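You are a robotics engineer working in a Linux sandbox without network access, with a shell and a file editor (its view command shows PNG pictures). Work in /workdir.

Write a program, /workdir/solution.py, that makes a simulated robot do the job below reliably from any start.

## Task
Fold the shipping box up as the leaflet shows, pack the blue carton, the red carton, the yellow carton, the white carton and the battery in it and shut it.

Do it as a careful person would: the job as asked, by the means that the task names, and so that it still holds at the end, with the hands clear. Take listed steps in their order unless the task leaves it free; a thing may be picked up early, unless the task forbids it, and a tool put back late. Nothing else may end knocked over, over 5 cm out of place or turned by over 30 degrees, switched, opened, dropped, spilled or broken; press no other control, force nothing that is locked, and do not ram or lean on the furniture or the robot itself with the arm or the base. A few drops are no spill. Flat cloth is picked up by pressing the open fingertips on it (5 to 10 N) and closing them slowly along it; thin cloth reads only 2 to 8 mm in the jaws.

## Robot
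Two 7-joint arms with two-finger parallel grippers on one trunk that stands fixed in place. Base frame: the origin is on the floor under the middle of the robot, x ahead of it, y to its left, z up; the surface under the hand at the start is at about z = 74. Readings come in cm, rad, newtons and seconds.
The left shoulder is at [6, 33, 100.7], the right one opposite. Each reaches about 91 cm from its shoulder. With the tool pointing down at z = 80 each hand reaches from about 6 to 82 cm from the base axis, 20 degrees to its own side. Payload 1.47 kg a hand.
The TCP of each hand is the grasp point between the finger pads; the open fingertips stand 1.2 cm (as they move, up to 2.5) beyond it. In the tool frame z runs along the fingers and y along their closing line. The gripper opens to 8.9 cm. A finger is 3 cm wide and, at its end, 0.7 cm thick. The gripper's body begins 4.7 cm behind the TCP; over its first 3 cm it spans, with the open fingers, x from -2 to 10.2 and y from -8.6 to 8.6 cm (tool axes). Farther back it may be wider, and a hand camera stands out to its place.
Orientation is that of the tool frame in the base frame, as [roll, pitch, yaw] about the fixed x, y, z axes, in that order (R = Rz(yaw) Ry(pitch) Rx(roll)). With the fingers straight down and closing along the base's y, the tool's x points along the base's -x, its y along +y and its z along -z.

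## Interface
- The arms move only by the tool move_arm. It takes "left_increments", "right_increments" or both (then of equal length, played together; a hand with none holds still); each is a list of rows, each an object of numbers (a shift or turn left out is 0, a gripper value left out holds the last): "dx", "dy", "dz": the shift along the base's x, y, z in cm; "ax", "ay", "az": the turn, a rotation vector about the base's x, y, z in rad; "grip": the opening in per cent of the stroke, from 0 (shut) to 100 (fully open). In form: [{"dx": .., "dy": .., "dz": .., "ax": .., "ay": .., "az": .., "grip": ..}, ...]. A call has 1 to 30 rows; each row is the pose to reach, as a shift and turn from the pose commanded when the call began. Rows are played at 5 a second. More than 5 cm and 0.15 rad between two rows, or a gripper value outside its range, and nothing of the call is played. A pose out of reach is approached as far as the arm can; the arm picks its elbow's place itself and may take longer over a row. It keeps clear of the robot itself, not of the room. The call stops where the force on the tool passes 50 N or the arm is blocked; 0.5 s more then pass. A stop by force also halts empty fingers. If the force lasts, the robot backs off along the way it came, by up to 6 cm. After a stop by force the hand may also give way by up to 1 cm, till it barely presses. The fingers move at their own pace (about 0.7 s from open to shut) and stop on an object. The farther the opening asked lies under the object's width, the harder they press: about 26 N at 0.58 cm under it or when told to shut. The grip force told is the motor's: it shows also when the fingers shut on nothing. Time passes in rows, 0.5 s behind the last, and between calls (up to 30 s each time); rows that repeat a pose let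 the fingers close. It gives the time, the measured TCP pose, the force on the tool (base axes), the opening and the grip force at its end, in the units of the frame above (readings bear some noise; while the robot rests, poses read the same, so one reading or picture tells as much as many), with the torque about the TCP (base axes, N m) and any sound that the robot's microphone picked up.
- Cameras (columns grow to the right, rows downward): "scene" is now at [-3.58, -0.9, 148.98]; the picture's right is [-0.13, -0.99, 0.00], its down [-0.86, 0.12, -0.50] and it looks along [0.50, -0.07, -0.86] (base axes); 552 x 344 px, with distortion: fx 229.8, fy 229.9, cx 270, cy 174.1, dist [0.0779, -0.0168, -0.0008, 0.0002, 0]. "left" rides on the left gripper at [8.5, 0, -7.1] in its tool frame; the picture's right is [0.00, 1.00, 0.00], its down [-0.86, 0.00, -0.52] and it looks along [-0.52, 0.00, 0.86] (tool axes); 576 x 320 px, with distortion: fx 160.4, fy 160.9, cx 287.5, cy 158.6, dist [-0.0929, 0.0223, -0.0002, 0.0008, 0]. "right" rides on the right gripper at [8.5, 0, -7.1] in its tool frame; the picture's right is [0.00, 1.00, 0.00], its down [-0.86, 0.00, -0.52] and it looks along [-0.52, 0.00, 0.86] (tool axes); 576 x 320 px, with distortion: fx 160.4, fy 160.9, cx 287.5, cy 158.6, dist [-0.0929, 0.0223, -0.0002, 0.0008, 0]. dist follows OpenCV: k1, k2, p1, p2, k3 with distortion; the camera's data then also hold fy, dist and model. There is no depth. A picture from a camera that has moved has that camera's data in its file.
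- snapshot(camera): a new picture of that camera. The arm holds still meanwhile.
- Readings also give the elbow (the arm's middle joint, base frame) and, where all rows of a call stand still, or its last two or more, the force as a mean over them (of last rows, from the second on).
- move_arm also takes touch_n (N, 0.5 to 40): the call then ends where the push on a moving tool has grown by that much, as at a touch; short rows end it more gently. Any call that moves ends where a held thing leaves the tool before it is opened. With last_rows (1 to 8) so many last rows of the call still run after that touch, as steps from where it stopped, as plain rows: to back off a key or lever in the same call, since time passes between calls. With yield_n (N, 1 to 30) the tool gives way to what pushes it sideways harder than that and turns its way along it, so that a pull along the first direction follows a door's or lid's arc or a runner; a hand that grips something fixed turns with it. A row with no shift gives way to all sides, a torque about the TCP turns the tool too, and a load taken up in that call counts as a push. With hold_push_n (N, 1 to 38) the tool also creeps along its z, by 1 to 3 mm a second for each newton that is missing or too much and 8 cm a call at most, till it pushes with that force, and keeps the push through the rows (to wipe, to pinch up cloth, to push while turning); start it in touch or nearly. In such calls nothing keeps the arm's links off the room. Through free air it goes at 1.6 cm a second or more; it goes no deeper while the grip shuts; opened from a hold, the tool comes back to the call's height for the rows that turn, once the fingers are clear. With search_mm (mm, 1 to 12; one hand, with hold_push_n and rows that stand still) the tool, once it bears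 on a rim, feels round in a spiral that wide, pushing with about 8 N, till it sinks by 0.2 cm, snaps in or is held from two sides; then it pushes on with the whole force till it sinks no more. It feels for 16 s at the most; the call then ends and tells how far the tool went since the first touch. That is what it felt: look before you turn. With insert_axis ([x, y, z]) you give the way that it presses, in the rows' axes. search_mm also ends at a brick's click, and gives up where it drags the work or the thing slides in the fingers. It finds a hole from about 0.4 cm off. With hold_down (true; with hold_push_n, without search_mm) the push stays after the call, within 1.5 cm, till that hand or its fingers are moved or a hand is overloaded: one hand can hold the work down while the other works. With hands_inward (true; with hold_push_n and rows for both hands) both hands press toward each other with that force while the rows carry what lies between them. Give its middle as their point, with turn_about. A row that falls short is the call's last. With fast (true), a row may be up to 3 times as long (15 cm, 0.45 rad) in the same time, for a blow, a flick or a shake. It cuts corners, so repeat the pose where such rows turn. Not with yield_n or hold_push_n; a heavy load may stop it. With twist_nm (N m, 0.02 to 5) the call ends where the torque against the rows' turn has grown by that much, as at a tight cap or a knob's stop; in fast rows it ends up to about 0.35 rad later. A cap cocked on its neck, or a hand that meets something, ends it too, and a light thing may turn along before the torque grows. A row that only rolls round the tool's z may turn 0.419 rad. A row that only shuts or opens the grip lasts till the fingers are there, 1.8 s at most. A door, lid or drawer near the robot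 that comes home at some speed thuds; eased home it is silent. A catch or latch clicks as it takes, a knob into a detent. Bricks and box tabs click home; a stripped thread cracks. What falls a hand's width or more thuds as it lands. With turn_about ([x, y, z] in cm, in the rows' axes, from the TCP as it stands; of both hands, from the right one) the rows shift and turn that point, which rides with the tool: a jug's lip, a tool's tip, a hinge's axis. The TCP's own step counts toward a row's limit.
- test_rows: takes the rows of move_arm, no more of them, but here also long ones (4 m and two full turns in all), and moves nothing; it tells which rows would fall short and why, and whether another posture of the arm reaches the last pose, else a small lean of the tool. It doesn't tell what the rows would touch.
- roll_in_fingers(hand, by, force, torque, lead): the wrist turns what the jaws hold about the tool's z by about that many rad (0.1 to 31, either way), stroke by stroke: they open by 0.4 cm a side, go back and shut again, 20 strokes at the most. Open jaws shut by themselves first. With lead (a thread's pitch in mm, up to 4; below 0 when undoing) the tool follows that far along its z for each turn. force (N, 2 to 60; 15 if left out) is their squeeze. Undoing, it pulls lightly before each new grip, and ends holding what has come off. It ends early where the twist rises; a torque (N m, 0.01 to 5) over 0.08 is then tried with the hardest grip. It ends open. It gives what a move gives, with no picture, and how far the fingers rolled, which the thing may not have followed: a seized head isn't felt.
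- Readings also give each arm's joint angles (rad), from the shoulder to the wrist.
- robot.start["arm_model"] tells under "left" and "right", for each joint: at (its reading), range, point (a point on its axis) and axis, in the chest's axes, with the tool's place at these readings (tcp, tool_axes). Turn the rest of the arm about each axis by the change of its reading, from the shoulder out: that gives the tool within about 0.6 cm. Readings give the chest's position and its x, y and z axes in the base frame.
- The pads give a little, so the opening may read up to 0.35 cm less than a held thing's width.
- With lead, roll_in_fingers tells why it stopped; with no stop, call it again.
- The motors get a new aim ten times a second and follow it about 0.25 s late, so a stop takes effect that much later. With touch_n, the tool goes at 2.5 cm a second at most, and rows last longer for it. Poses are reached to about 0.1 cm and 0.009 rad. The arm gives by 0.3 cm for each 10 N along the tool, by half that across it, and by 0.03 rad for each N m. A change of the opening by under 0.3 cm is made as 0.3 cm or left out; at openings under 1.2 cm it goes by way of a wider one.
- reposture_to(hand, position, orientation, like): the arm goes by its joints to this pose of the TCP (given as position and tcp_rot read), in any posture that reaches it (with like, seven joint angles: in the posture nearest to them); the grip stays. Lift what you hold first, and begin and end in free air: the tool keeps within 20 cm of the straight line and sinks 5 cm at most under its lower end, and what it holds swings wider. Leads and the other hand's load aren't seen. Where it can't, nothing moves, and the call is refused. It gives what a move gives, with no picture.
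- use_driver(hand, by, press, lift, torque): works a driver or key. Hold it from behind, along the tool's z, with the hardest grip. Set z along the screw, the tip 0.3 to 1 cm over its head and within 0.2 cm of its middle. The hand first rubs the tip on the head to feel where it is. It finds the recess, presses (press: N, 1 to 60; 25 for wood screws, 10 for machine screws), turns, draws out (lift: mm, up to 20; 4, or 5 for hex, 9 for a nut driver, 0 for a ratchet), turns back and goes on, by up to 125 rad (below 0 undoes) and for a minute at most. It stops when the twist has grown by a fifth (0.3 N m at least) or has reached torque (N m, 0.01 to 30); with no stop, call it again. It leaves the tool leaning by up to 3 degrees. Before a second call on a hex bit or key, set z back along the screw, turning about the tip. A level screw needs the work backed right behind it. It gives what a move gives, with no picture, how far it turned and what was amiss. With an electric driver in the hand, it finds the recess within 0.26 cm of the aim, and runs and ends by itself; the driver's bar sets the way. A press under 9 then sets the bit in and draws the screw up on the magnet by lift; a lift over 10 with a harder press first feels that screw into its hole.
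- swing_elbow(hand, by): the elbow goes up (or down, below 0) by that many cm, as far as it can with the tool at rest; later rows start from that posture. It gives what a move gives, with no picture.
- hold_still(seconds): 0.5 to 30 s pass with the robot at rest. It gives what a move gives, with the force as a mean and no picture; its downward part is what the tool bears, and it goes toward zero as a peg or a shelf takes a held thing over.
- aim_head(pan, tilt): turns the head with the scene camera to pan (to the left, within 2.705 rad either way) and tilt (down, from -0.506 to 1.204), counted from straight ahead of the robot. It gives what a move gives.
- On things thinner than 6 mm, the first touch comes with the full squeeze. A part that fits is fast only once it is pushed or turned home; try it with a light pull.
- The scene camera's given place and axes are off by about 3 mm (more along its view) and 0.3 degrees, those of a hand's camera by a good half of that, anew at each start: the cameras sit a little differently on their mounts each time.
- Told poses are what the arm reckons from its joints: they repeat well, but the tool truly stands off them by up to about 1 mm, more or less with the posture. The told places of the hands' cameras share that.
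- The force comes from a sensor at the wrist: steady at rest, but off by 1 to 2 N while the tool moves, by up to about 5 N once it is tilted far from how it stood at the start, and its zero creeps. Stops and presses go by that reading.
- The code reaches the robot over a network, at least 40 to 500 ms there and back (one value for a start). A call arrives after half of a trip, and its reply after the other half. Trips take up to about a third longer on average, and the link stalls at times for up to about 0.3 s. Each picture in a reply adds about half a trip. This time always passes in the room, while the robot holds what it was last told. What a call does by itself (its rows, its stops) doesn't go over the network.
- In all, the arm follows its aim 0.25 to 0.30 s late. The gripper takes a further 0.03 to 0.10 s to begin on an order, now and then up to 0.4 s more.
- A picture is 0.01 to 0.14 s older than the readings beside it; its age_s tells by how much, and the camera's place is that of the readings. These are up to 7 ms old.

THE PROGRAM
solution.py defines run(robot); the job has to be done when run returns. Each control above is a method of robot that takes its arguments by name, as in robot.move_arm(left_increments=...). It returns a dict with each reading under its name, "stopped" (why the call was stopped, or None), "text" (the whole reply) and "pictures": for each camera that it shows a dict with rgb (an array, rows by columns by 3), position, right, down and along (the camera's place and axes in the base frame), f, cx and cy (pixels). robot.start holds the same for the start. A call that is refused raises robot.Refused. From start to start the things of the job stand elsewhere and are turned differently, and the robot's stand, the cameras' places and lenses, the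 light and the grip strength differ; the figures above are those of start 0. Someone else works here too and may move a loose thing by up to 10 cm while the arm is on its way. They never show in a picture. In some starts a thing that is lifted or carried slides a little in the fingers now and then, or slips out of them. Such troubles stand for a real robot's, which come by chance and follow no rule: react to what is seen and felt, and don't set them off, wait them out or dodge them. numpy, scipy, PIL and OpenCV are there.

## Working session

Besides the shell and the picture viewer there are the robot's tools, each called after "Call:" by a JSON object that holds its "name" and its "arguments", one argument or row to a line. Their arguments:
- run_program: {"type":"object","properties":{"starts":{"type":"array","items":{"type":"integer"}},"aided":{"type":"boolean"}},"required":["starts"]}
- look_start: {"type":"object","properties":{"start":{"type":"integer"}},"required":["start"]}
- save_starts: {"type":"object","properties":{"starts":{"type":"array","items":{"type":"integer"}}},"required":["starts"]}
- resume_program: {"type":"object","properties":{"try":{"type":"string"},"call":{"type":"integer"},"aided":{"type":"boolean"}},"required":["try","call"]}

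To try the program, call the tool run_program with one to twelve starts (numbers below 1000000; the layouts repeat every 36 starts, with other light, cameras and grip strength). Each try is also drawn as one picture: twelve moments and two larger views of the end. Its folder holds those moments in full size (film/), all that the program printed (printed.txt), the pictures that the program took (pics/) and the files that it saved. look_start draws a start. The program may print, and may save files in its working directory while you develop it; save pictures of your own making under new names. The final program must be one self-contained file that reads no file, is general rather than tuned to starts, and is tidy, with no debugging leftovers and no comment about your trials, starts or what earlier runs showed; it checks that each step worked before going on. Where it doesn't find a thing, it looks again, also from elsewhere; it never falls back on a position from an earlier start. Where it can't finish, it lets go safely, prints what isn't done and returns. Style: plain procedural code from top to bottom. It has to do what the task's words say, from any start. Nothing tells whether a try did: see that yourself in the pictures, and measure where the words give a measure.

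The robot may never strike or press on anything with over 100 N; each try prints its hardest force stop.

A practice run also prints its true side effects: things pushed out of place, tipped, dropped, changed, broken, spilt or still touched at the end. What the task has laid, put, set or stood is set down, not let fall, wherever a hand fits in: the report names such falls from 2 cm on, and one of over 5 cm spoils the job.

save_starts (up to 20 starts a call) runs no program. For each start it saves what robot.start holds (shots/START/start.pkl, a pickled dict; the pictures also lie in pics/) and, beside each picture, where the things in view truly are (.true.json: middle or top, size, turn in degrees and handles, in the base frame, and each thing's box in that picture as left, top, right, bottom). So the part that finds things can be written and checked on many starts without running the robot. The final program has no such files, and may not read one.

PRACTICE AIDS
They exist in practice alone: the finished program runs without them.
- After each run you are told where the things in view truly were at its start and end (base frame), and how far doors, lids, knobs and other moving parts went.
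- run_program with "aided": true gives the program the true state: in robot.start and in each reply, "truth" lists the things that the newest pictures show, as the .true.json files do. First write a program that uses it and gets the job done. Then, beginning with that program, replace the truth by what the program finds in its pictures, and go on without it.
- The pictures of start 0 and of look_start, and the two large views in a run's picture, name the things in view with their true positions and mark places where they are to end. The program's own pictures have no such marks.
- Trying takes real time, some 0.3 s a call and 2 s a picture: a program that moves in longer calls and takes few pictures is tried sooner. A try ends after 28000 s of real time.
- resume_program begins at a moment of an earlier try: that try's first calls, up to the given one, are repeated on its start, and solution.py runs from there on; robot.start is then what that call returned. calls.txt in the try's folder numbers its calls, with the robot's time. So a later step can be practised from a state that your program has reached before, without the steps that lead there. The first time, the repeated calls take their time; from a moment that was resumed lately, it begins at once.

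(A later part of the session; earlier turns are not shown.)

View /workdir/view/a.png

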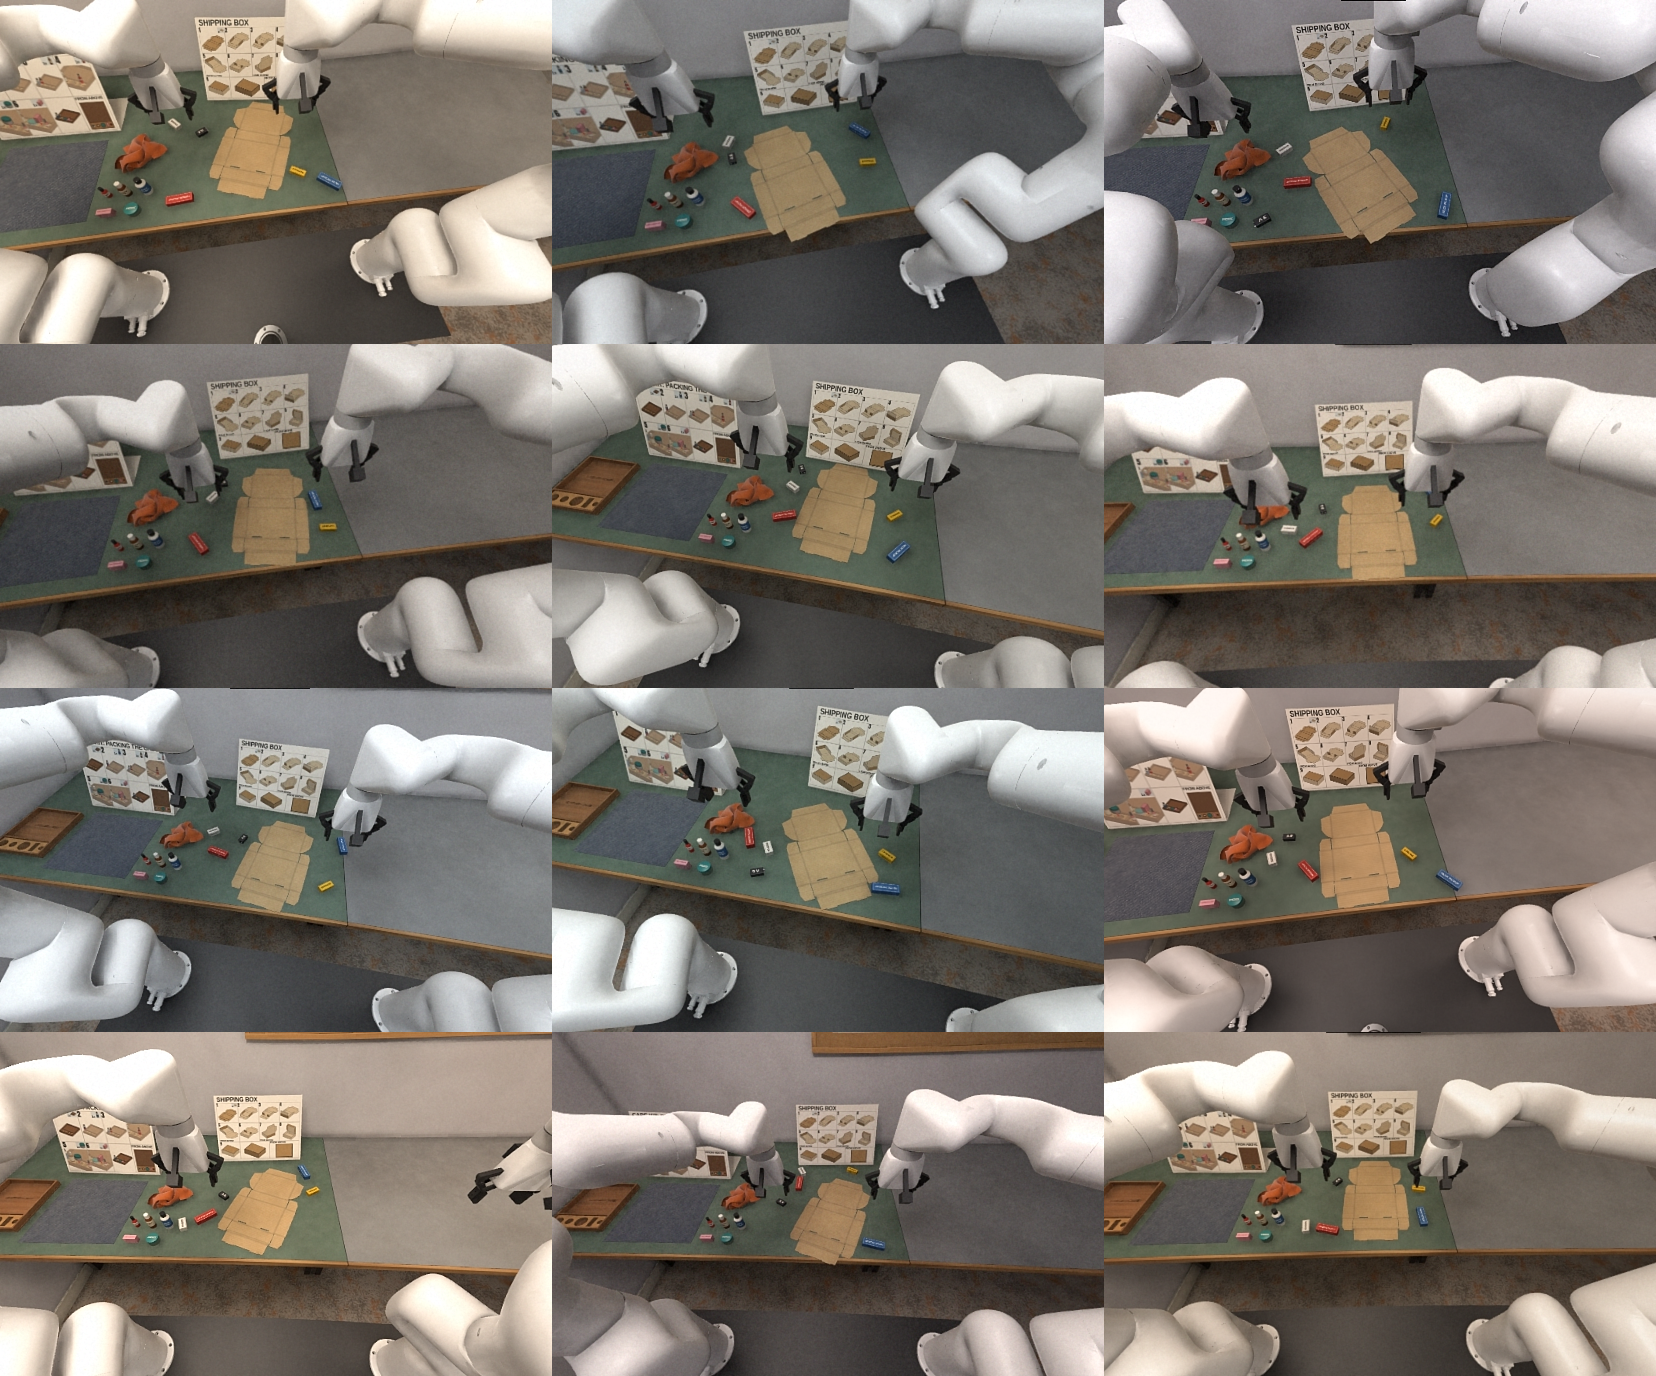

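View /workdir/view/b.png

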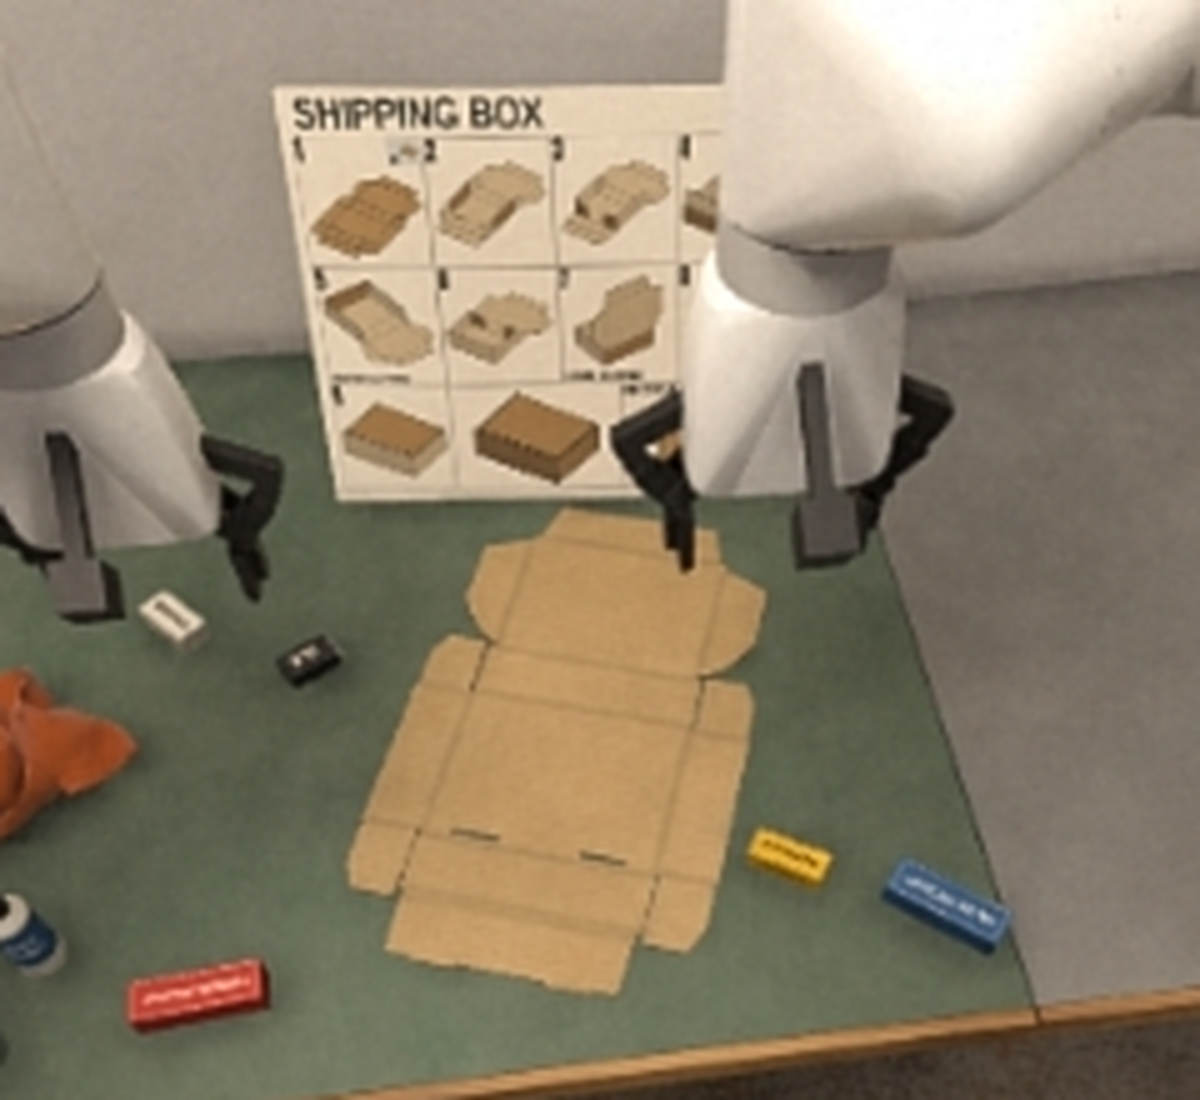

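```bash
cd /workdir; cat > tools/parts.py <<'E'
import json,glob,numpy as np,collections
P=collections.defaultdict(list)
for s in range(36):
    T={}
    for c in ['scene','left','right']:
        d=json.load(open(f'shots/{s}/pics/000_{c}.true.json'))
        for t in d['things']:
            key=(t['name'],tuple(t.get('centre',t.get('top'))))
            T[key]=t
    b=[t for t in T.values() if t['name']=='shipping box'][0]
    a=np.radians(b['yaw']+90); R=np.array([[np.cos(a),-np.sin(a),0],[np.sin(a),np.cos(a),0],[0,0,1]])
    c=np.array(b['centre']);c[2]=74
    its=[t for t in T.values() if t['name'] in('carton','battery')]
    print(s,b['centre'][:2],b['yaw']+90,'|',' '.join('(%.0f,%.0f)'%tuple((R.T@(np.array(t['centre'])-c))[:2]) for t in its), '| abs',' '.join('(%.0f,%.0f)'%tuple(t['centre'][:2]) for t in its))
    for t in T.values():
        if 'moves' in t:
            h=t.get('handles',[[np.nan]*3])[0]
            P[t['name']].append(np.r_[R.T@(np.array(t['centre'])-c),R.T@(np.array(t['pivot'])-c),R.T@np.array(t['axis']),R.T@(np.array(h)-c),t['shut_open']])
np.set_printoptions(precision=2,suppress=True,linewidth=200)
for k,v in P.items():
    v=np.array(v); m=np.nanmean(v,0)
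    print(k,len(v),'c',m[:3],'p',m[3:6],'ax',m[6:9],'h',m[9:12],m[12:])
E
python3 tools/parts.py 2>/dev/null
```

```text
0 [49.6, -0.7] -20.0 | (-5,-31) (-24,20) (-4,-19) (8,35) (7,23) | abs (34,-28) (34,26) (40,-17) (69,30) (64,19)
1 [39.2, -0.3] 15.0 | (14,-33) (-0,19) (-1,-28) (29,17) (21,17) | abs (61,-29) (34,18) (45,-28) (63,23) (55,22)
2 [40.9, -1.1] 28.0 | (-20,-18) (14,18) (21,-22) (30,17) (7,33) | abs (32,-26) (45,21) (70,-11) (59,27) (32,31)
3 [48.2, -8.1] -9.0 | (11,-17) (-10,25) (-2,-21) (11,24) (19,21) | abs (56,-27) (42,18) (43,-28) (63,14) (70,10)
4 [50.5, 5.5] -6.0 | (-9,-25) (-6,19) (6,-21) (9,21) (20,21) | abs (39,-18) (47,25) (55,-16) (62,25) (73,24)
5 [57.7, -2.4] 2.0 | (25,-25) (1,24) (6,-24) (5,32) (15,20) | abs (83,-26) (57,21) (64,-26) (61,30) (72,19)
6 [48.8, 7.7] -10.0 | (22,-26) (1,25) (-1,-22) (11,33) (12,18) | abs (66,-21) (54,32) (44,-14) (66,38) (64,24)
7 [49.6, 9.2] 29.0 | (-17,-13) (19,26) (-4,-20) (12,20) (3,26) | abs (42,-11) (54,41) (55,-10) (50,32) (40,33)
8 [43.7, 0.0] 2.0 | (-13,-31) (-2,18) (-0,-19) (5,31) (15,26) | abs (32,-31) (41,18) (44,-19) (48,31) (57,26)
9 [56.4, 6.2] -20.0 | (32,-10) (-10,20) (21,-17) (-17,26) (3,19) | abs (83,-14) (54,28) (70,-17) (50,37) (66,23)
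10 [51.7, -1.0] -20.0 | (-3,-20) (17,23) (38,1) (26,26) (3,26) | abs (42,-19) (76,15) (87,-13) (85,14) (63,22)
11 [57.5, -1.7] -1.0 | (-7,-19) (-13,19) (9,-20) (-11,28) (14,18) | abs (50,-21) (45,18) (66,-22) (46,26) (72,16)
12 [45.3, 8.2] -3.0 | (10,-27) (-3,18) (28,-19) (22,23) (-5,27) | abs (54,-19) (43,26) (72,-13) (69,30) (42,35)
13 [54.5, -14.2] 15.0 | (-0,-28) (29,17) (8,-19) (5,36) (18,26) | abs (61,-41) (78,10) (67,-30) (50,22) (65,15)
14 [51.9, -2.6] -18.0 | (5,-22) (-11,20) (-8,-26) (-19,26) (8,21) | abs (50,-25) (47,20) (36,-24) (42,28) (66,15)
15 [53.5, 8.7] 21.0 | (-13,-19) (31,18) (3,-24) (18,20) (9,29) | abs (48,-14) (76,37) (64,-12) (63,34) (52,39)
16 [61.1, -19.6] -8.0 | (-11,-19) (-6,25) (5,-18) (-3,36) (7,30) | abs (47,-36) (58,6) (64,-38) (63,16) (72,9)
17 [51.4, 5.6] -12.0 | (5,-24) (-2,19) (18,-26) (-7,25) (11,21) | abs (52,-19) (53,24) (63,-23) (50,32) (67,24)
18 [56.8, -3.6] -28.0 | (16,-30) (-18,15) (4,-24) (1,21) (3,29) | abs (57,-37) (48,18) (49,-27) (67,14) (73,21)
19 [57.0, 8.0] -9.0 | (-3,-21) (-20,26) (11,-18) (16,29) (9,21) | abs (51,-12) (42,36) (66,-11) (77,34) (70,27)
20 [44.7, -11.8] -10.0 | (-4,-24) (-8,23) (8,-22) (11,32) (16,17) | abs (37,-34) (41,12) (48,-35) (61,17) (64,2)
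21 [47.3, 8.5] -20.0 | (0,-29) (-20,12) (12,-24) (-6,23) (12,28) | abs (38,-19) (32,26) (50,-18) (49,32) (68,30)
22 [46.5, -0.1] 19.0 | (2,-21) (-5,32) (-13,-24) (12,27) (24,17) | abs (55,-19) (31,28) (42,-27) (49,29) (64,24)
23 [48.6, -3.5] 1.0 | (-8,-18) (-10,26) (20,-23) (4,27) (3,20) | abs (41,-22) (38,22) (69,-26) (52,24) (51,16)
24 [49.7, -11.6] 2.0 | (-3,-22) (-12,22) (-14,-19) (10,22) (2,21) | abs (48,-33) (37,10) (36,-31) (59,11) (51,9)
25 [51.0, -5.0] -39.0 | (7,-22) (-10,21) (32,-16) (2,22) (-26,15) | abs (43,-26) (56,17) (66,-37) (67,11) (40,23)
26 [42.8, -6.5] -5.0 | (22,-19) (-6,24) (10,-20) (5,30) (20,36) | abs (63,-28) (39,18) (51,-27) (51,23) (66,28)
27 [45.8, -0.6] -3.0 | (-3,-27) (-2,27) (11,-26) (13,19) (11,25) | abs (41,-28) (45,26) (56,-27) (60,18) (58,24)
28 [57.9, 0.0] 1.0 | (8,-21) (-0,26) (-1,-28) (6,21) (22,20) | abs (67,-20) (57,26) (57,-28) (64,21) (79,20)
29 [46.4, 3.8] -9.0 | (5,-26) (-8,19) (-7,-21) (20,25) (10,18) | abs (48,-23) (41,24) (37,-16) (70,26) (59,20)
30 [46.1, -5.1] -1.0 | (2,-22) (-10,21) (14,-19) (1,25) (12,27) | abs (47,-27) (36,16) (60,-24) (48,20) (58,21)
31 [47.8, -4.8] 19.0 | (1,-28) (-6,26) (9,-20) (30,28) (7,28) | abs (58,-31) (33,18) (62,-21) (67,31) (45,24)
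32 [45.2, -9.6] 15.0 | (2,-19) (-4,28) (16,-27) (6,20) (11,27) | abs (52,-28) (34,16) (68,-32) (46,11) (49,19)
33 [56.4, -8.2] 16.0 | (20,-27) (-6,23) (6,-22) (13,20) (2,19) | abs (83,-28) (44,12) (69,-28) (64,14) (53,11)
34 [50.3, 6.3] -34.0 | (1,-29) (-3,32) (16,-20) (-4,20) (-21,-0) | abs (35,-18) (65,35) (53,-19) (58,25) (33,18)
35 [55.7, 6.3] -32.0 | (7,-22) (-20,19) (31,-13) (-13,23) (0,26) | abs (50,-16) (49,33) (75,-22) (57,32) (70,28)
shipping box left front ear 28 c [-9.74 11.57  0.1 ] p [-6.82 11.64  0.1 ] ax [0. 1. 0.] h [-12.03  10.59   0.1 ] [90.  0.]
shipping box left side 25 c [-0.   11.58  0.1 ] p [-0.01  9.16  0.1 ] ax [ 1. -0.  0.] h [nan nan nan] [90.  0.]
shipping box right side 34 c [ -0.01 -11.57   0.1 ] p [-0.   -9.15  0.1 ] ax [-1.  0.  0.] h [nan nan nan] [90.  0.]
shipping box right front ear 33 c [ -9.75 -11.55   0.1 ] p [ -6.83 -11.62   0.1 ] ax [0. 1. 0.] h [-12.03 -11.12   0.1 ] [90.  0.]
shipping box right back ear 28 c [  9.52 -11.55   0.1 ] p [  6.82 -11.63   0.1 ] ax [-0. -1.  0.] h [ 11.56 -11.13   0.1 ] [90.  0.]
shipping box left back ear 16 c [ 9.5  11.56  0.1 ] p [ 6.8  11.64  0.1 ] ax [ 0. -1.  0.] h [11.56 10.59  0.1 ] [90.  0.]
shipping box front wall 19 c [-9.58  0.01  0.1 ] p [-7.16  0.01  0.1 ] ax [-0.  1.  0.] h [nan nan nan] [90.  0.]
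shipping box right lid wing 11 c [ 18.87 -10.57   0.1 ] p [18.6  -8.76  0.1 ] ax [-1.  0.  0.] h [ 19.99 -11.97   0.1 ] [90.  0.]
shipping box left lid wing 6 c [18.86 10.57  0.1 ] p [18.59  8.76  0.1 ] ax [1. 0. 0.] h [20.   11.98  0.1 ] [90.  0.]
shipping box wall top 16 c [-12.33   0.03   0.1 ] p [-11.97   0.03   0.1 ] ax [0. 1. 0.] h [nan nan nan] [90.  0.]
shipping box inner wall 14 c [-15.01   0.01   0.1 ] p [-12.66   0.02   0.1 ] ax [-0.  1.  0.] h [-16.58   0.     0.1 ] [90.  0.]
shipping box back wall 7 c [ 9.58 -0.03  0.1 ] p [ 7.18 -0.    0.1 ] ax [-0. -1.  0.] h [nan nan nan] [90.  0.]
shipping box lid 4 c [18.61 -0.05  0.1 ] p [11.95 -0.06  0.1 ] ax [-0. -1.  0.] h [nan nan nan] [90.  0.]
shipping box lid flap 1 c [27.25 -0.12  0.1 ] p [25.19 -0.08  0.1 ] ax [-0. -1.  0.] h [28.45 -0.05  0.1 ] [90.  0.]
```

```bash
cd /workdir; cat > tools/cam.py <<'E'
import numpy as np, cv2, json, pickle
def K(p): return np.array([[p['f'],0,p['cx']],[0,p.get('fy',p['f']),p['cy']],[0,0,1.]])
def axes(p): return np.array([p['right'],p['down'],p['along']],float)
def ray(p,uv):
    n=cv2.undistortPoints(np.array(uv,float).reshape(-1,1,2),K(p),np.array(p['dist'],float)).reshape(-1,2)
    return np.c_[n,np.ones(len(n))]@axes(p)
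def onplane(p,uv,z):
    d=ray(p,uv); o=np.array(p['position'],float)
    return o+d*((z-o[2])/d[:,2])[:,None]
def project(p,X):
    Xc=(np.array(X,float).reshape(-1,3)-np.array(p['position']))@axes(p).T
    x=Xc[:,0]/Xc[:,2];y=Xc[:,1]/Xc[:,2];r=x*x+y*y
    k1,k2,p1,p2,k3=p['dist']
    g=1+k1*r+k2*r*r+k3*r**3
    return np.c_[p['f']*(x*g+2*p1*x*y+p2*(r+2*x*x))+p['cx'],p.get('fy',p['f'])*(y*g+p1*(r+2*y*y)+2*p2*x*y)+p['cy']]
def load(path):
    from PIL import Image
    p=json.load(open(path.replace('.png','.json'))); p['rgb']=np.array(Image.open(path).convert('RGB')); return p
E
python3 -c "
import sys; sys.path.insert(0,'tools')
from cam import *
p=load('shots/0/pics/000_scene.png')
print(onplane(p,[(207.4,100),(300,99),(347,204),(206,219)],74))
d=ray(p,[(195,17.5)])[0]; o=np.array(p['position'])
for x in (80,85,88,90,95): print(o+d*(x-o[0])/d[0])
"
```

```text
[[ 82.33638178  16.35035759  74.        ]
 [ 77.46679923 -25.8162972   74.        ]
 [ 24.15353515 -31.68115134  74.        ]
 [ 25.24383325  16.93192099  74.        ]]
[ 80.          11.84874738 108.50583943]
[ 85.          12.61141473 106.08455679]
[ 88.          13.06901513 104.63178721]
[ 90.          13.37408207 103.66327415]
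[ 95.          14.13674942 101.24199151]
```

```bash
cd /workdir; cat > lib0.py <<'E'
import numpy as np, cv2
from scipy.spatial.transform import Rotation as Rot
DOWN=np.array([[-1.,0,0],[0,1,0],[0,0,-1]])
def rx(a): return Rot.from_rotvec([np.radians(a),0,0]).as_matrix()
def ry(a): return Rot.from_rotvec([0,np.radians(a),0]).as_matrix()
def rz(a): return Rot.from_rotvec([0,0,np.radians(a)]).as_matrix()
S={}
def pose(h):
    r=S['r']; return np.array(r[h+'_position'],float),Rot.from_euler('xyz',r[h+'_tcp_rot']).as_matrix()
def go(robot,h,p,R,grip=None,step=4.0,astep=0.13,**kw):
    p0,R0=pose(h); d=np.array(p,float)-p0; w=Rot.from_matrix(R@R0.T).as_rotvec()
    n=int(max(1,np.ceil(np.linalg.norm(d)/step),np.ceil(np.linalg.norm(w)/astep)))
    if n>30:
        go(robot,h,p0+d/2,Rot.from_rotvec(w/2).as_matrix()@R0,grip,step,astep,**kw)
        return go(robot,h,p,R,grip,step,astep,**kw)
    rows=[]
    for i in range(1,n+1):
        f=i/n; r=dict(zip(['dx','dy','dz','ax','ay','az'],map(float,np.r_[d*f,w*f])))
        if grip is not None: r['grip']=grip
        rows.append(r)
    S['r']=robot.move_arm(**{h+'_increments':rows},**kw)
    if S['r']['stopped']: print('STOP',S['r']['stopped'])
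    return S['r']
E
cat lib0.py > solution.py; cat >> solution.py <<'E'
def run(robot):
    S['r']=robot.start
    go(robot,'left',[40,35,105],DOWN)
    print(S['r']['text'],list(S['r']['pictures']))
    for y in (-16,-4,8):
      for z in (97,86):
        R=rz(-6)@ry(-45)@DOWN
        go(robot,'right',[72+y*0.11+(z-86)*0.2,y,z],R,100)
        r=robot.snapshot(camera='right')
        print(r['text'])
    go(robot,'right',[66,-4,92],R,100); robot.snapshot(camera='right')
    for x in (40,50,60,70):
        go(robot,'right',[x,-(x-50)*0.36,88],rz(-20)@ry(20)@DOWN,100); robot.snapshot(camera='right')
    go(robot,'right',[45,-30,100],DOWN,100); robot.snapshot(camera='scene')
E
```

```text
(no output)
```

Call:
{"name": "run_program", "arguments": {
  "starts": [0],
  "aided": true
}}

```text
start 0: the program ran to its end; ended at 28 s after 25 calls; force stops 0; side effects: none; picture: runs/004_start0/film.png
truly, at the start (base frame, cm): shipping box middle [49.6, -0.7, 74.1], turned -110.0 degrees; carton middle [34.0, -27.5, 75.0], turned 50.0 degrees; shipping box inside top [49.8, -0.8, 74.3], turned -110.0 degrees; carton middle [34.1, 25.7, 75.0], turned 94.0 degrees; carton middle [39.5, -17.0, 74.9], turned -122.0 degrees; carton middle [69.1, 29.6, 75.0], turned 41.0 degrees; battery middle [63.7, 18.6, 74.8], turned -58.0 degrees; shipping box left front ear middle [44.4, 13.5, 74.1], turned to -0.0 degrees (shut 90.0, open 0.0); shipping box left side middle [53.6, 10.2, 74.1], turned to 0.0 degrees (shut 90.0, open 0.0); polish bottle middle [39.2, 37.0, 78.4], turned -90.0 degrees; shipping box right side middle [45.7, -11.6, 74.1], turned to 0.0 degrees (shut 90.0, open 0.0); shipping box right front ear middle [36.5, -8.3, 74.1], turned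 to -0.0 degrees (shut 90.0, open 0.0); shipping box right back ear middle [54.6, -14.8, 74.1], turned to 0.0 degrees (shut 90.0, open 0.0); shipping box left back ear middle [62.5, 6.9, 74.1], turned to 0.0 degrees (shut 90.0, open 0.0); duster middle [54.8, 41.1, 76.0], its own corners [[48.4, 48.3, 76.8], [53.5, 40.3, 74.1], [51.8, 35.9, 75.9], [60.0, 49.0, 74.1]], 26% lying open; shipping box front wall middle [40.6, 2.6, 74.1], turned to -0.0 degrees (shut 90.0, open 0.0)
truly, at the end (base frame, cm): shipping box middle [49.6, -0.7, 74.1], turned -110.0 degrees; carton middle [34.0, -27.5, 75.0], turned 50.0 degrees; shipping box inside top [49.8, -0.8, 74.3], turned -110.0 degrees; carton middle [34.1, 25.7, 75.0], turned 94.0 degrees; carton middle [39.5, -17.0, 74.9], turned -122.0 degrees; carton middle [69.1, 29.6, 75.0], turned 41.0 degrees; battery middle [63.7, 18.6, 74.8], turned -58.0 degrees; polish bottle middle [39.2, 37.0, 78.4], turned -90.0 degrees; oil bottle middle [39.2, 43.5, 77.8], turned -90.0 degrees; pick tin middle [32.2, 40.5, 75.4], turned -90.0 degrees; shipping box right back ear middle [54.6, -14.8, 74.1], turned to 0.0 degrees (shut 90.0, open 0.0); shipping box right side middle [45.7, -11.6, 74.1], turned to 0.0 degrees (shut 90.0, open 0.0); lube bottle middle [39.2, 49.5, 77.0], turned -90.0 degrees; duster middle [54.8, 41.1, 76.0], its own corners [[48.4, 48.3, 76.8], [53.5, 40.3, 74.1], [51.8, 35.9, 75.9], [60.0, 49.0, 74.1]], 26% lying open; fret eraser middle [32.2, 48.5, 75.5], turned 0.0 degrees; shipping box right lid wing middle [63.8, -17.0, 74.1], turned to 0.0 degrees (shut 90.0, open 0.0)
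truly, parts that move: shipping box left front ear turns from 90 (shut) to 0 (open) degrees: -0 at the start, -0 to -0 on the way, -0 at the end; shipping box left side turns from 90 (shut) to 0 (open) degrees: 0 at the start, 0 to 0 on the way, 0 at the end; shipping box right side turns from 90 (shut) to 0 (open) degrees: 0 at the start, 0 to 0 on the way, 0 at the end; shipping box right front ear turns from 90 (shut) to 0 (open) degrees: -0 at the start, -0 to -0 on the way, -0 at the end; shipping box right back ear turns from 90 (shut) to 0 (open) degrees: 0 at the start, 0 to 0 on the way, 0 at the end; shipping box left back ear turns from 90 (shut) to 0 (open) degrees: 0 at the start, 0 to 0 on the way, 0 at the end; shipping box front wall turns from 90 (shut) to 0 (open) degrees: -0 at the start, -0 to -0 on the way, -0 at the end; shipping box lid flap turns from 90 (shut) to 0 (open) degrees: 0 at the start, 0 to 0 on the way, 0 at the end
t: 1.7
left_position: [40.03, 35.02, 104.97]
left_tcp_rot: [3.142, 0.002, -3.14]
left_force: [0.1, -0.4, 0.0]
left_ft_torque: [0.05, 0.02, 0.0]
left_finger_gap: 8.88
left_gripper_force: 0.1
left_joint angles: [1.18, -0.859, -0.834, 2.206, -0.595, 1.59, -2.597]
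left_elbow: [2.0, 52.8, 122.52]
right_position: [44.12, -13.83, 103.34]
right_tcp_rot: [-3.141, 0.0, -3.14]
right_force: [0.3, 0.0, 0.2]
right_ft_torque: [0.0, 0.05, 0.0]
right_finger_gap: 8.88
right_gripper_force: 0.0
right_joint angles: [1.456, -0.291, -0.876, 2.033, -0.23, 1.306, -2.482]
right_elbow: [9.42, -38.61, 129.71]
left joints allow a turn about the tool's z of: [1.222, -6.283]
chest position: [0.0, -0.01, 100.7]
chest axes: [[1.0, 0.0001, 0.0], [-0.0001, 1.0, 0.0], [0.0, 0.0, 1.0]]
head pan, tilt: [-0.134, 1.044] []
taken
taken
taken
taken
taken
taken
```

```bash
cd /workdir; ls runs/004_start0 runs/004_start0/*/; cat runs/004_start0/calls.txt | cut -c1-200 | head -8; cat > tools/mont.py <<'E'
import sys
from PIL import Image
# mont.py out cols scale [r] files
out,cols,sc=sys.argv[1],int(sys.argv[2]),float(sys.argv[3]); fs=sys.argv[4:]
rot=fs[0]=='r'
if rot: fs=fs[1:]
ims=[Image.open(f).convert('RGB') for f in fs]
ims=[m.rotate(180) if rot and 'scene' not in f else m for m,f in zip(ims,fs)]
ims=[m.resize((int(m.width*sc),int(m.height*sc)),Image.LANCZOS) for m in ims]
W=max(m.width for m in ims);H=max(m.height for m in ims)
o=Image.new('RGB',(W*cols,H*((len(ims)+cols-1)//cols)))
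from PIL import ImageDraw
for i,m in enumerate(ims):
    ImageDraw.Draw(m).text((3,3),fs[i].split('/')[-1],fill=(255,255,0))
    o.paste(m,((i%cols)*W,(i//cols)*H))
o.save(out)
E
python3 tools/mont.py view/a.png 2 1.6 r $(ls runs/004_start0/pics/*right.png | sed -n 2,7p)
```

```text
runs/004_start0:
calls.txt
film
film.png
pics
printed.txt
solution.py

runs/004_start0/film/:
00_0s.png
01_6s.png
02_6s.png
03_12s.png
04_12s.png
05_19s.png
06_19s.png
07_24s.png
08_24s.png
09_28s.png
10_28s.png
11_28s.png

runs/004_start0/pics/:
000_left.json
000_left.png
000_right.json
000_right.png
000_scene.json
000_scene.png
003_right.json
003_right.png
006_right.json
006_right.png
008_right.json
008_right.png
010_right.json
010_right.png
013_right.json
013_right.png
015_right.json
015_right.png
017_right.json
017_right.png
020_right.json
020_right.png
022_right.json
022_right.png
024_right.json
024_right.png
027_right.json
027_right.png
029_scene.json
029_scene.png
1 1.7 s move_arm
2 4.0 s move_arm
3 4.2 s snapshot
4 5.9 s move_arm
5 6.1 s snapshot
6 8.2 s move_arm
7 8.4 s snapshot
8 10.0 s move_arm
```

View /workdir/view/a.png

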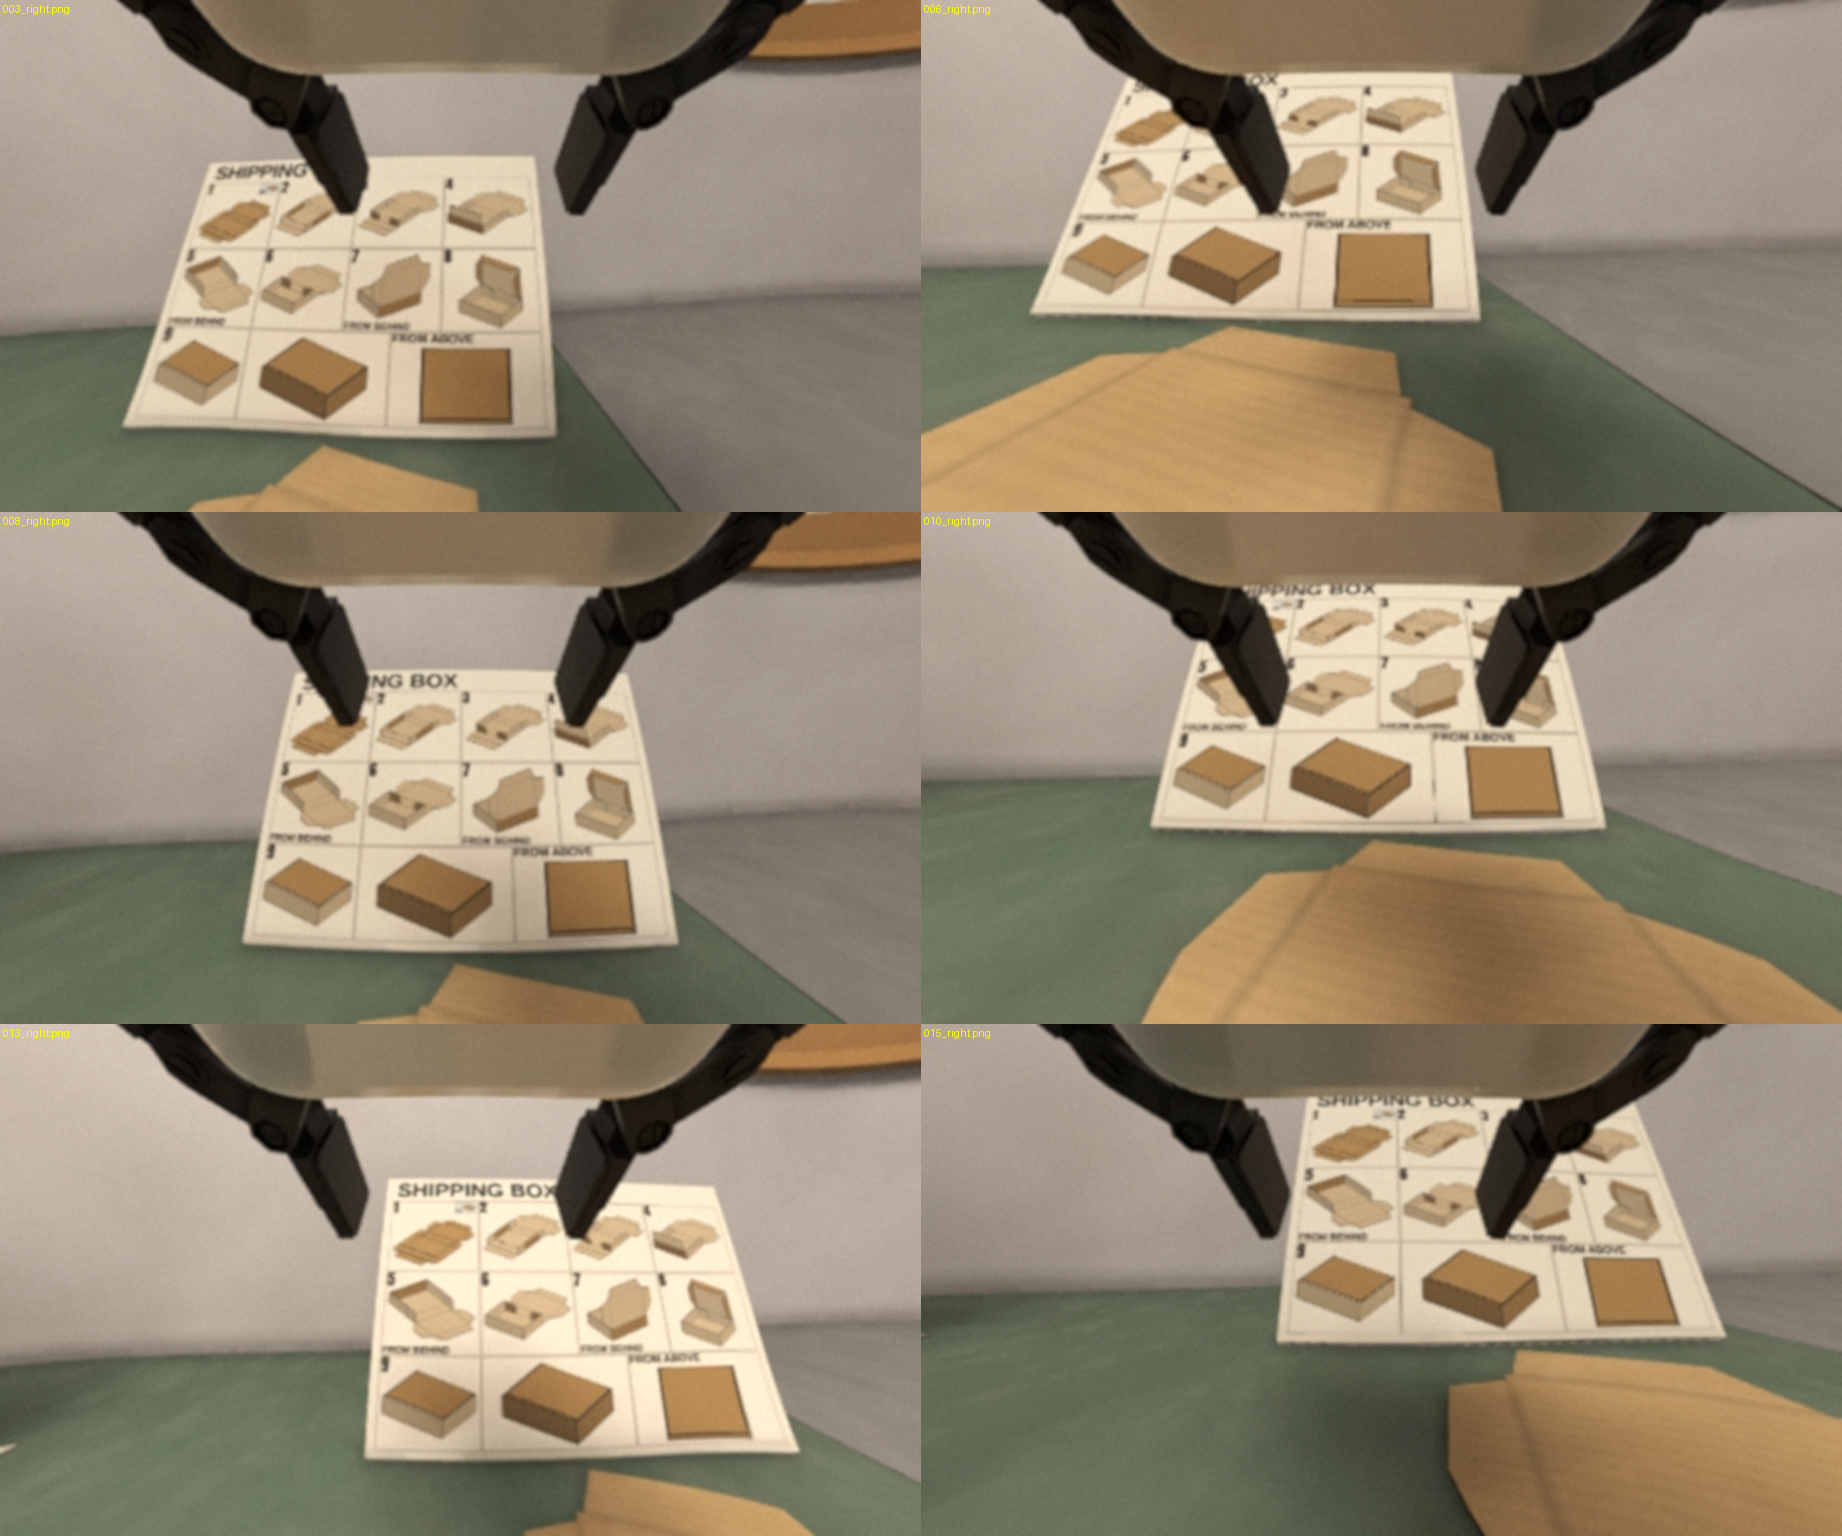

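```bash
cd /workdir; python3 -c "
import sys; sys.path.insert(0,'tools')
from cam import *
def tri(obs):
    A=np.zeros((3,3));b=np.zeros(3)
    for f,(u,v),(ox,oy) in obs:
        p=load('runs/004_start0/pics/'+f+'_right.png')
        uv=(575-(u-ox)/1.6,319-(v-oy)/1.6)
        d=ray(p,[uv])[0];d/=np.linalg.norm(d);M=np.eye(3)-np.outer(d,d);A+=M;b+=M@np.array(p['position'])
    return np.linalg.solve(A,b)
print(tri([('003',(212,162),(0,0)),('008',(297,671),(0,512)),('013',(389,1179),(0,1024))]))
print(tri([('003',(534,157),(0,0)),('008',(629,671),(0,512)),('013',(715,1186),(0,1024))]))
print(tri([('003',(123,427),(0,0)),('008',(243,943),(0,512)),('013',(365,1457),(0,1024))]))
print(tri([('003',(556,435),(0,0)),('008',(678,943),(0,512)),('013',(799,1451),(0,1024))]))
"; python3 tools/mont.py view/a.png 2 1.6 r $(ls runs/004_start0/pics/*right.png | sed -n 9,12p)
```

```text
[ 97.90379081  14.37012474 100.83947325]
[ 92.80906451 -27.09301889 100.63169208]
[83.03848288 16.15984815 74.57948216]
[ 78.45953716 -25.47700331  74.63165876]
```

View /workdir/view/a.png

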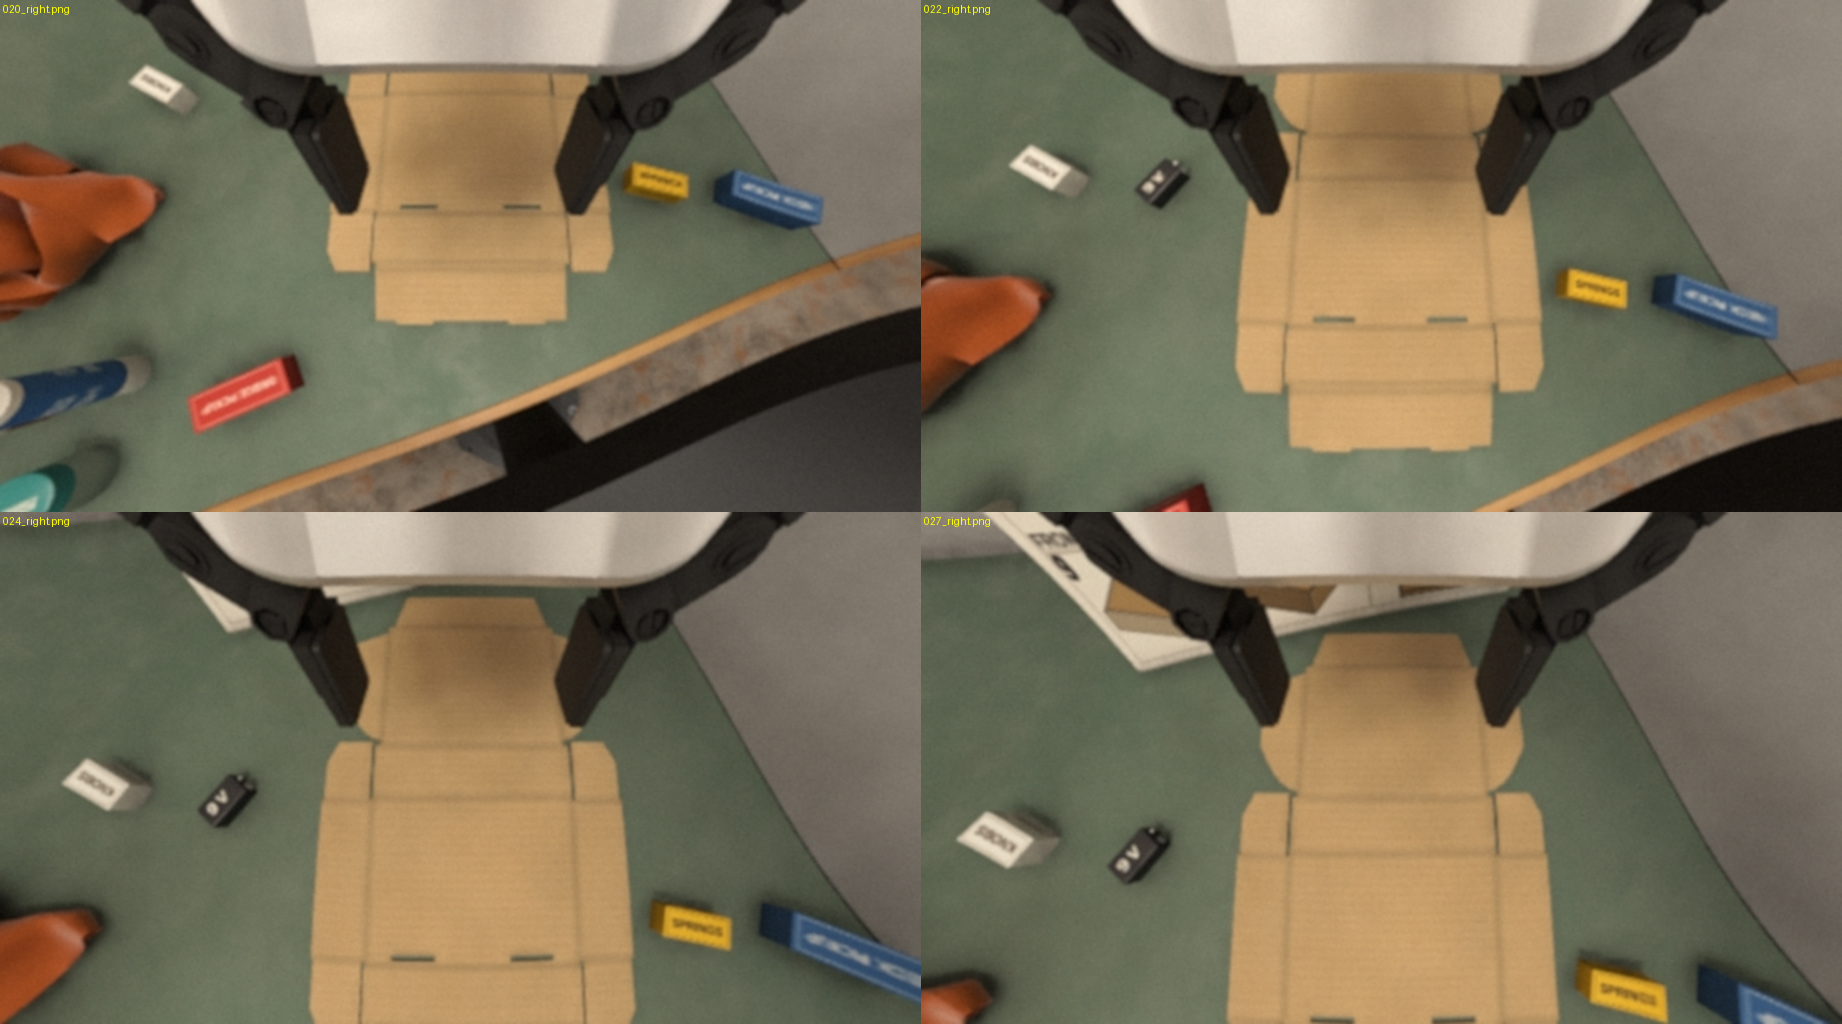

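```bash
cd /workdir; cat lib0.py > solution.py; cat >> solution.py <<'E'
def camat(robot,h,c,R,grip=100):
    return go(robot,h,np.array(c)-R@np.array([8.5,0,-7.1]),R,grip)
def run(robot):
    S['r']=robot.start
    go(robot,'left',[40,40,105],DOWN)
    TL=np.array([97.9,14.4,100.8]);TR=np.array([92.8,-27.1,100.6]);BL=np.array([83.0,16.2,74.6])
    n=np.cross(TR-TL,BL-TL);n/=np.linalg.norm(n)
    if n[0]<0:n=-n
    R=rz(-6.5)@ry(-28.7)@DOWN
    go(robot,'right',[66,-4,98],R,100)
    for v in (0.2,0.5,0.7):
      for u in (0.15,0.38,0.62,0.85):
        P=TL+u*(TR-TL)+v*(BL-TL)
        camat(robot,'right',P-15*n,R); robot.snapshot(camera='right')
      P=TL+0.5*(TR-TL)+v*(BL-TL); camat(robot,'right',P-20*n,R)
    go(robot,'right',[66,-4,95],R,100)
    c=np.array([49.6,-0.7,74]); B=rz(-20)
    R=B@ry(31.2)@DOWN
    for u in (22,14,6,-4,-14):
      for v in (-9,9):
        camat(robot,'right',c+B@np.array([u,v,16.5]),R); robot.snapshot(camera='right')
    go(robot,'right',c+[0,0,8],B@DOWN)
    for g in (100,75,50,25,10,0):
        go(robot,'right',c+[0,0,4],B@DOWN,g); S['r']=robot.hold_still(seconds=1); robot.snapshot(camera='right')
        r=go(robot,'right',c+[0,0,0],B@DOWN,g,step=0.15,touch_n=2)
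        print(g,r['right_position'],r['right_force'],r['right_finger_gap'])
    print(r['text'])
    go(robot,'right',c+[0,0,8],B@DOWN)
E
```

```text
(no output)
```

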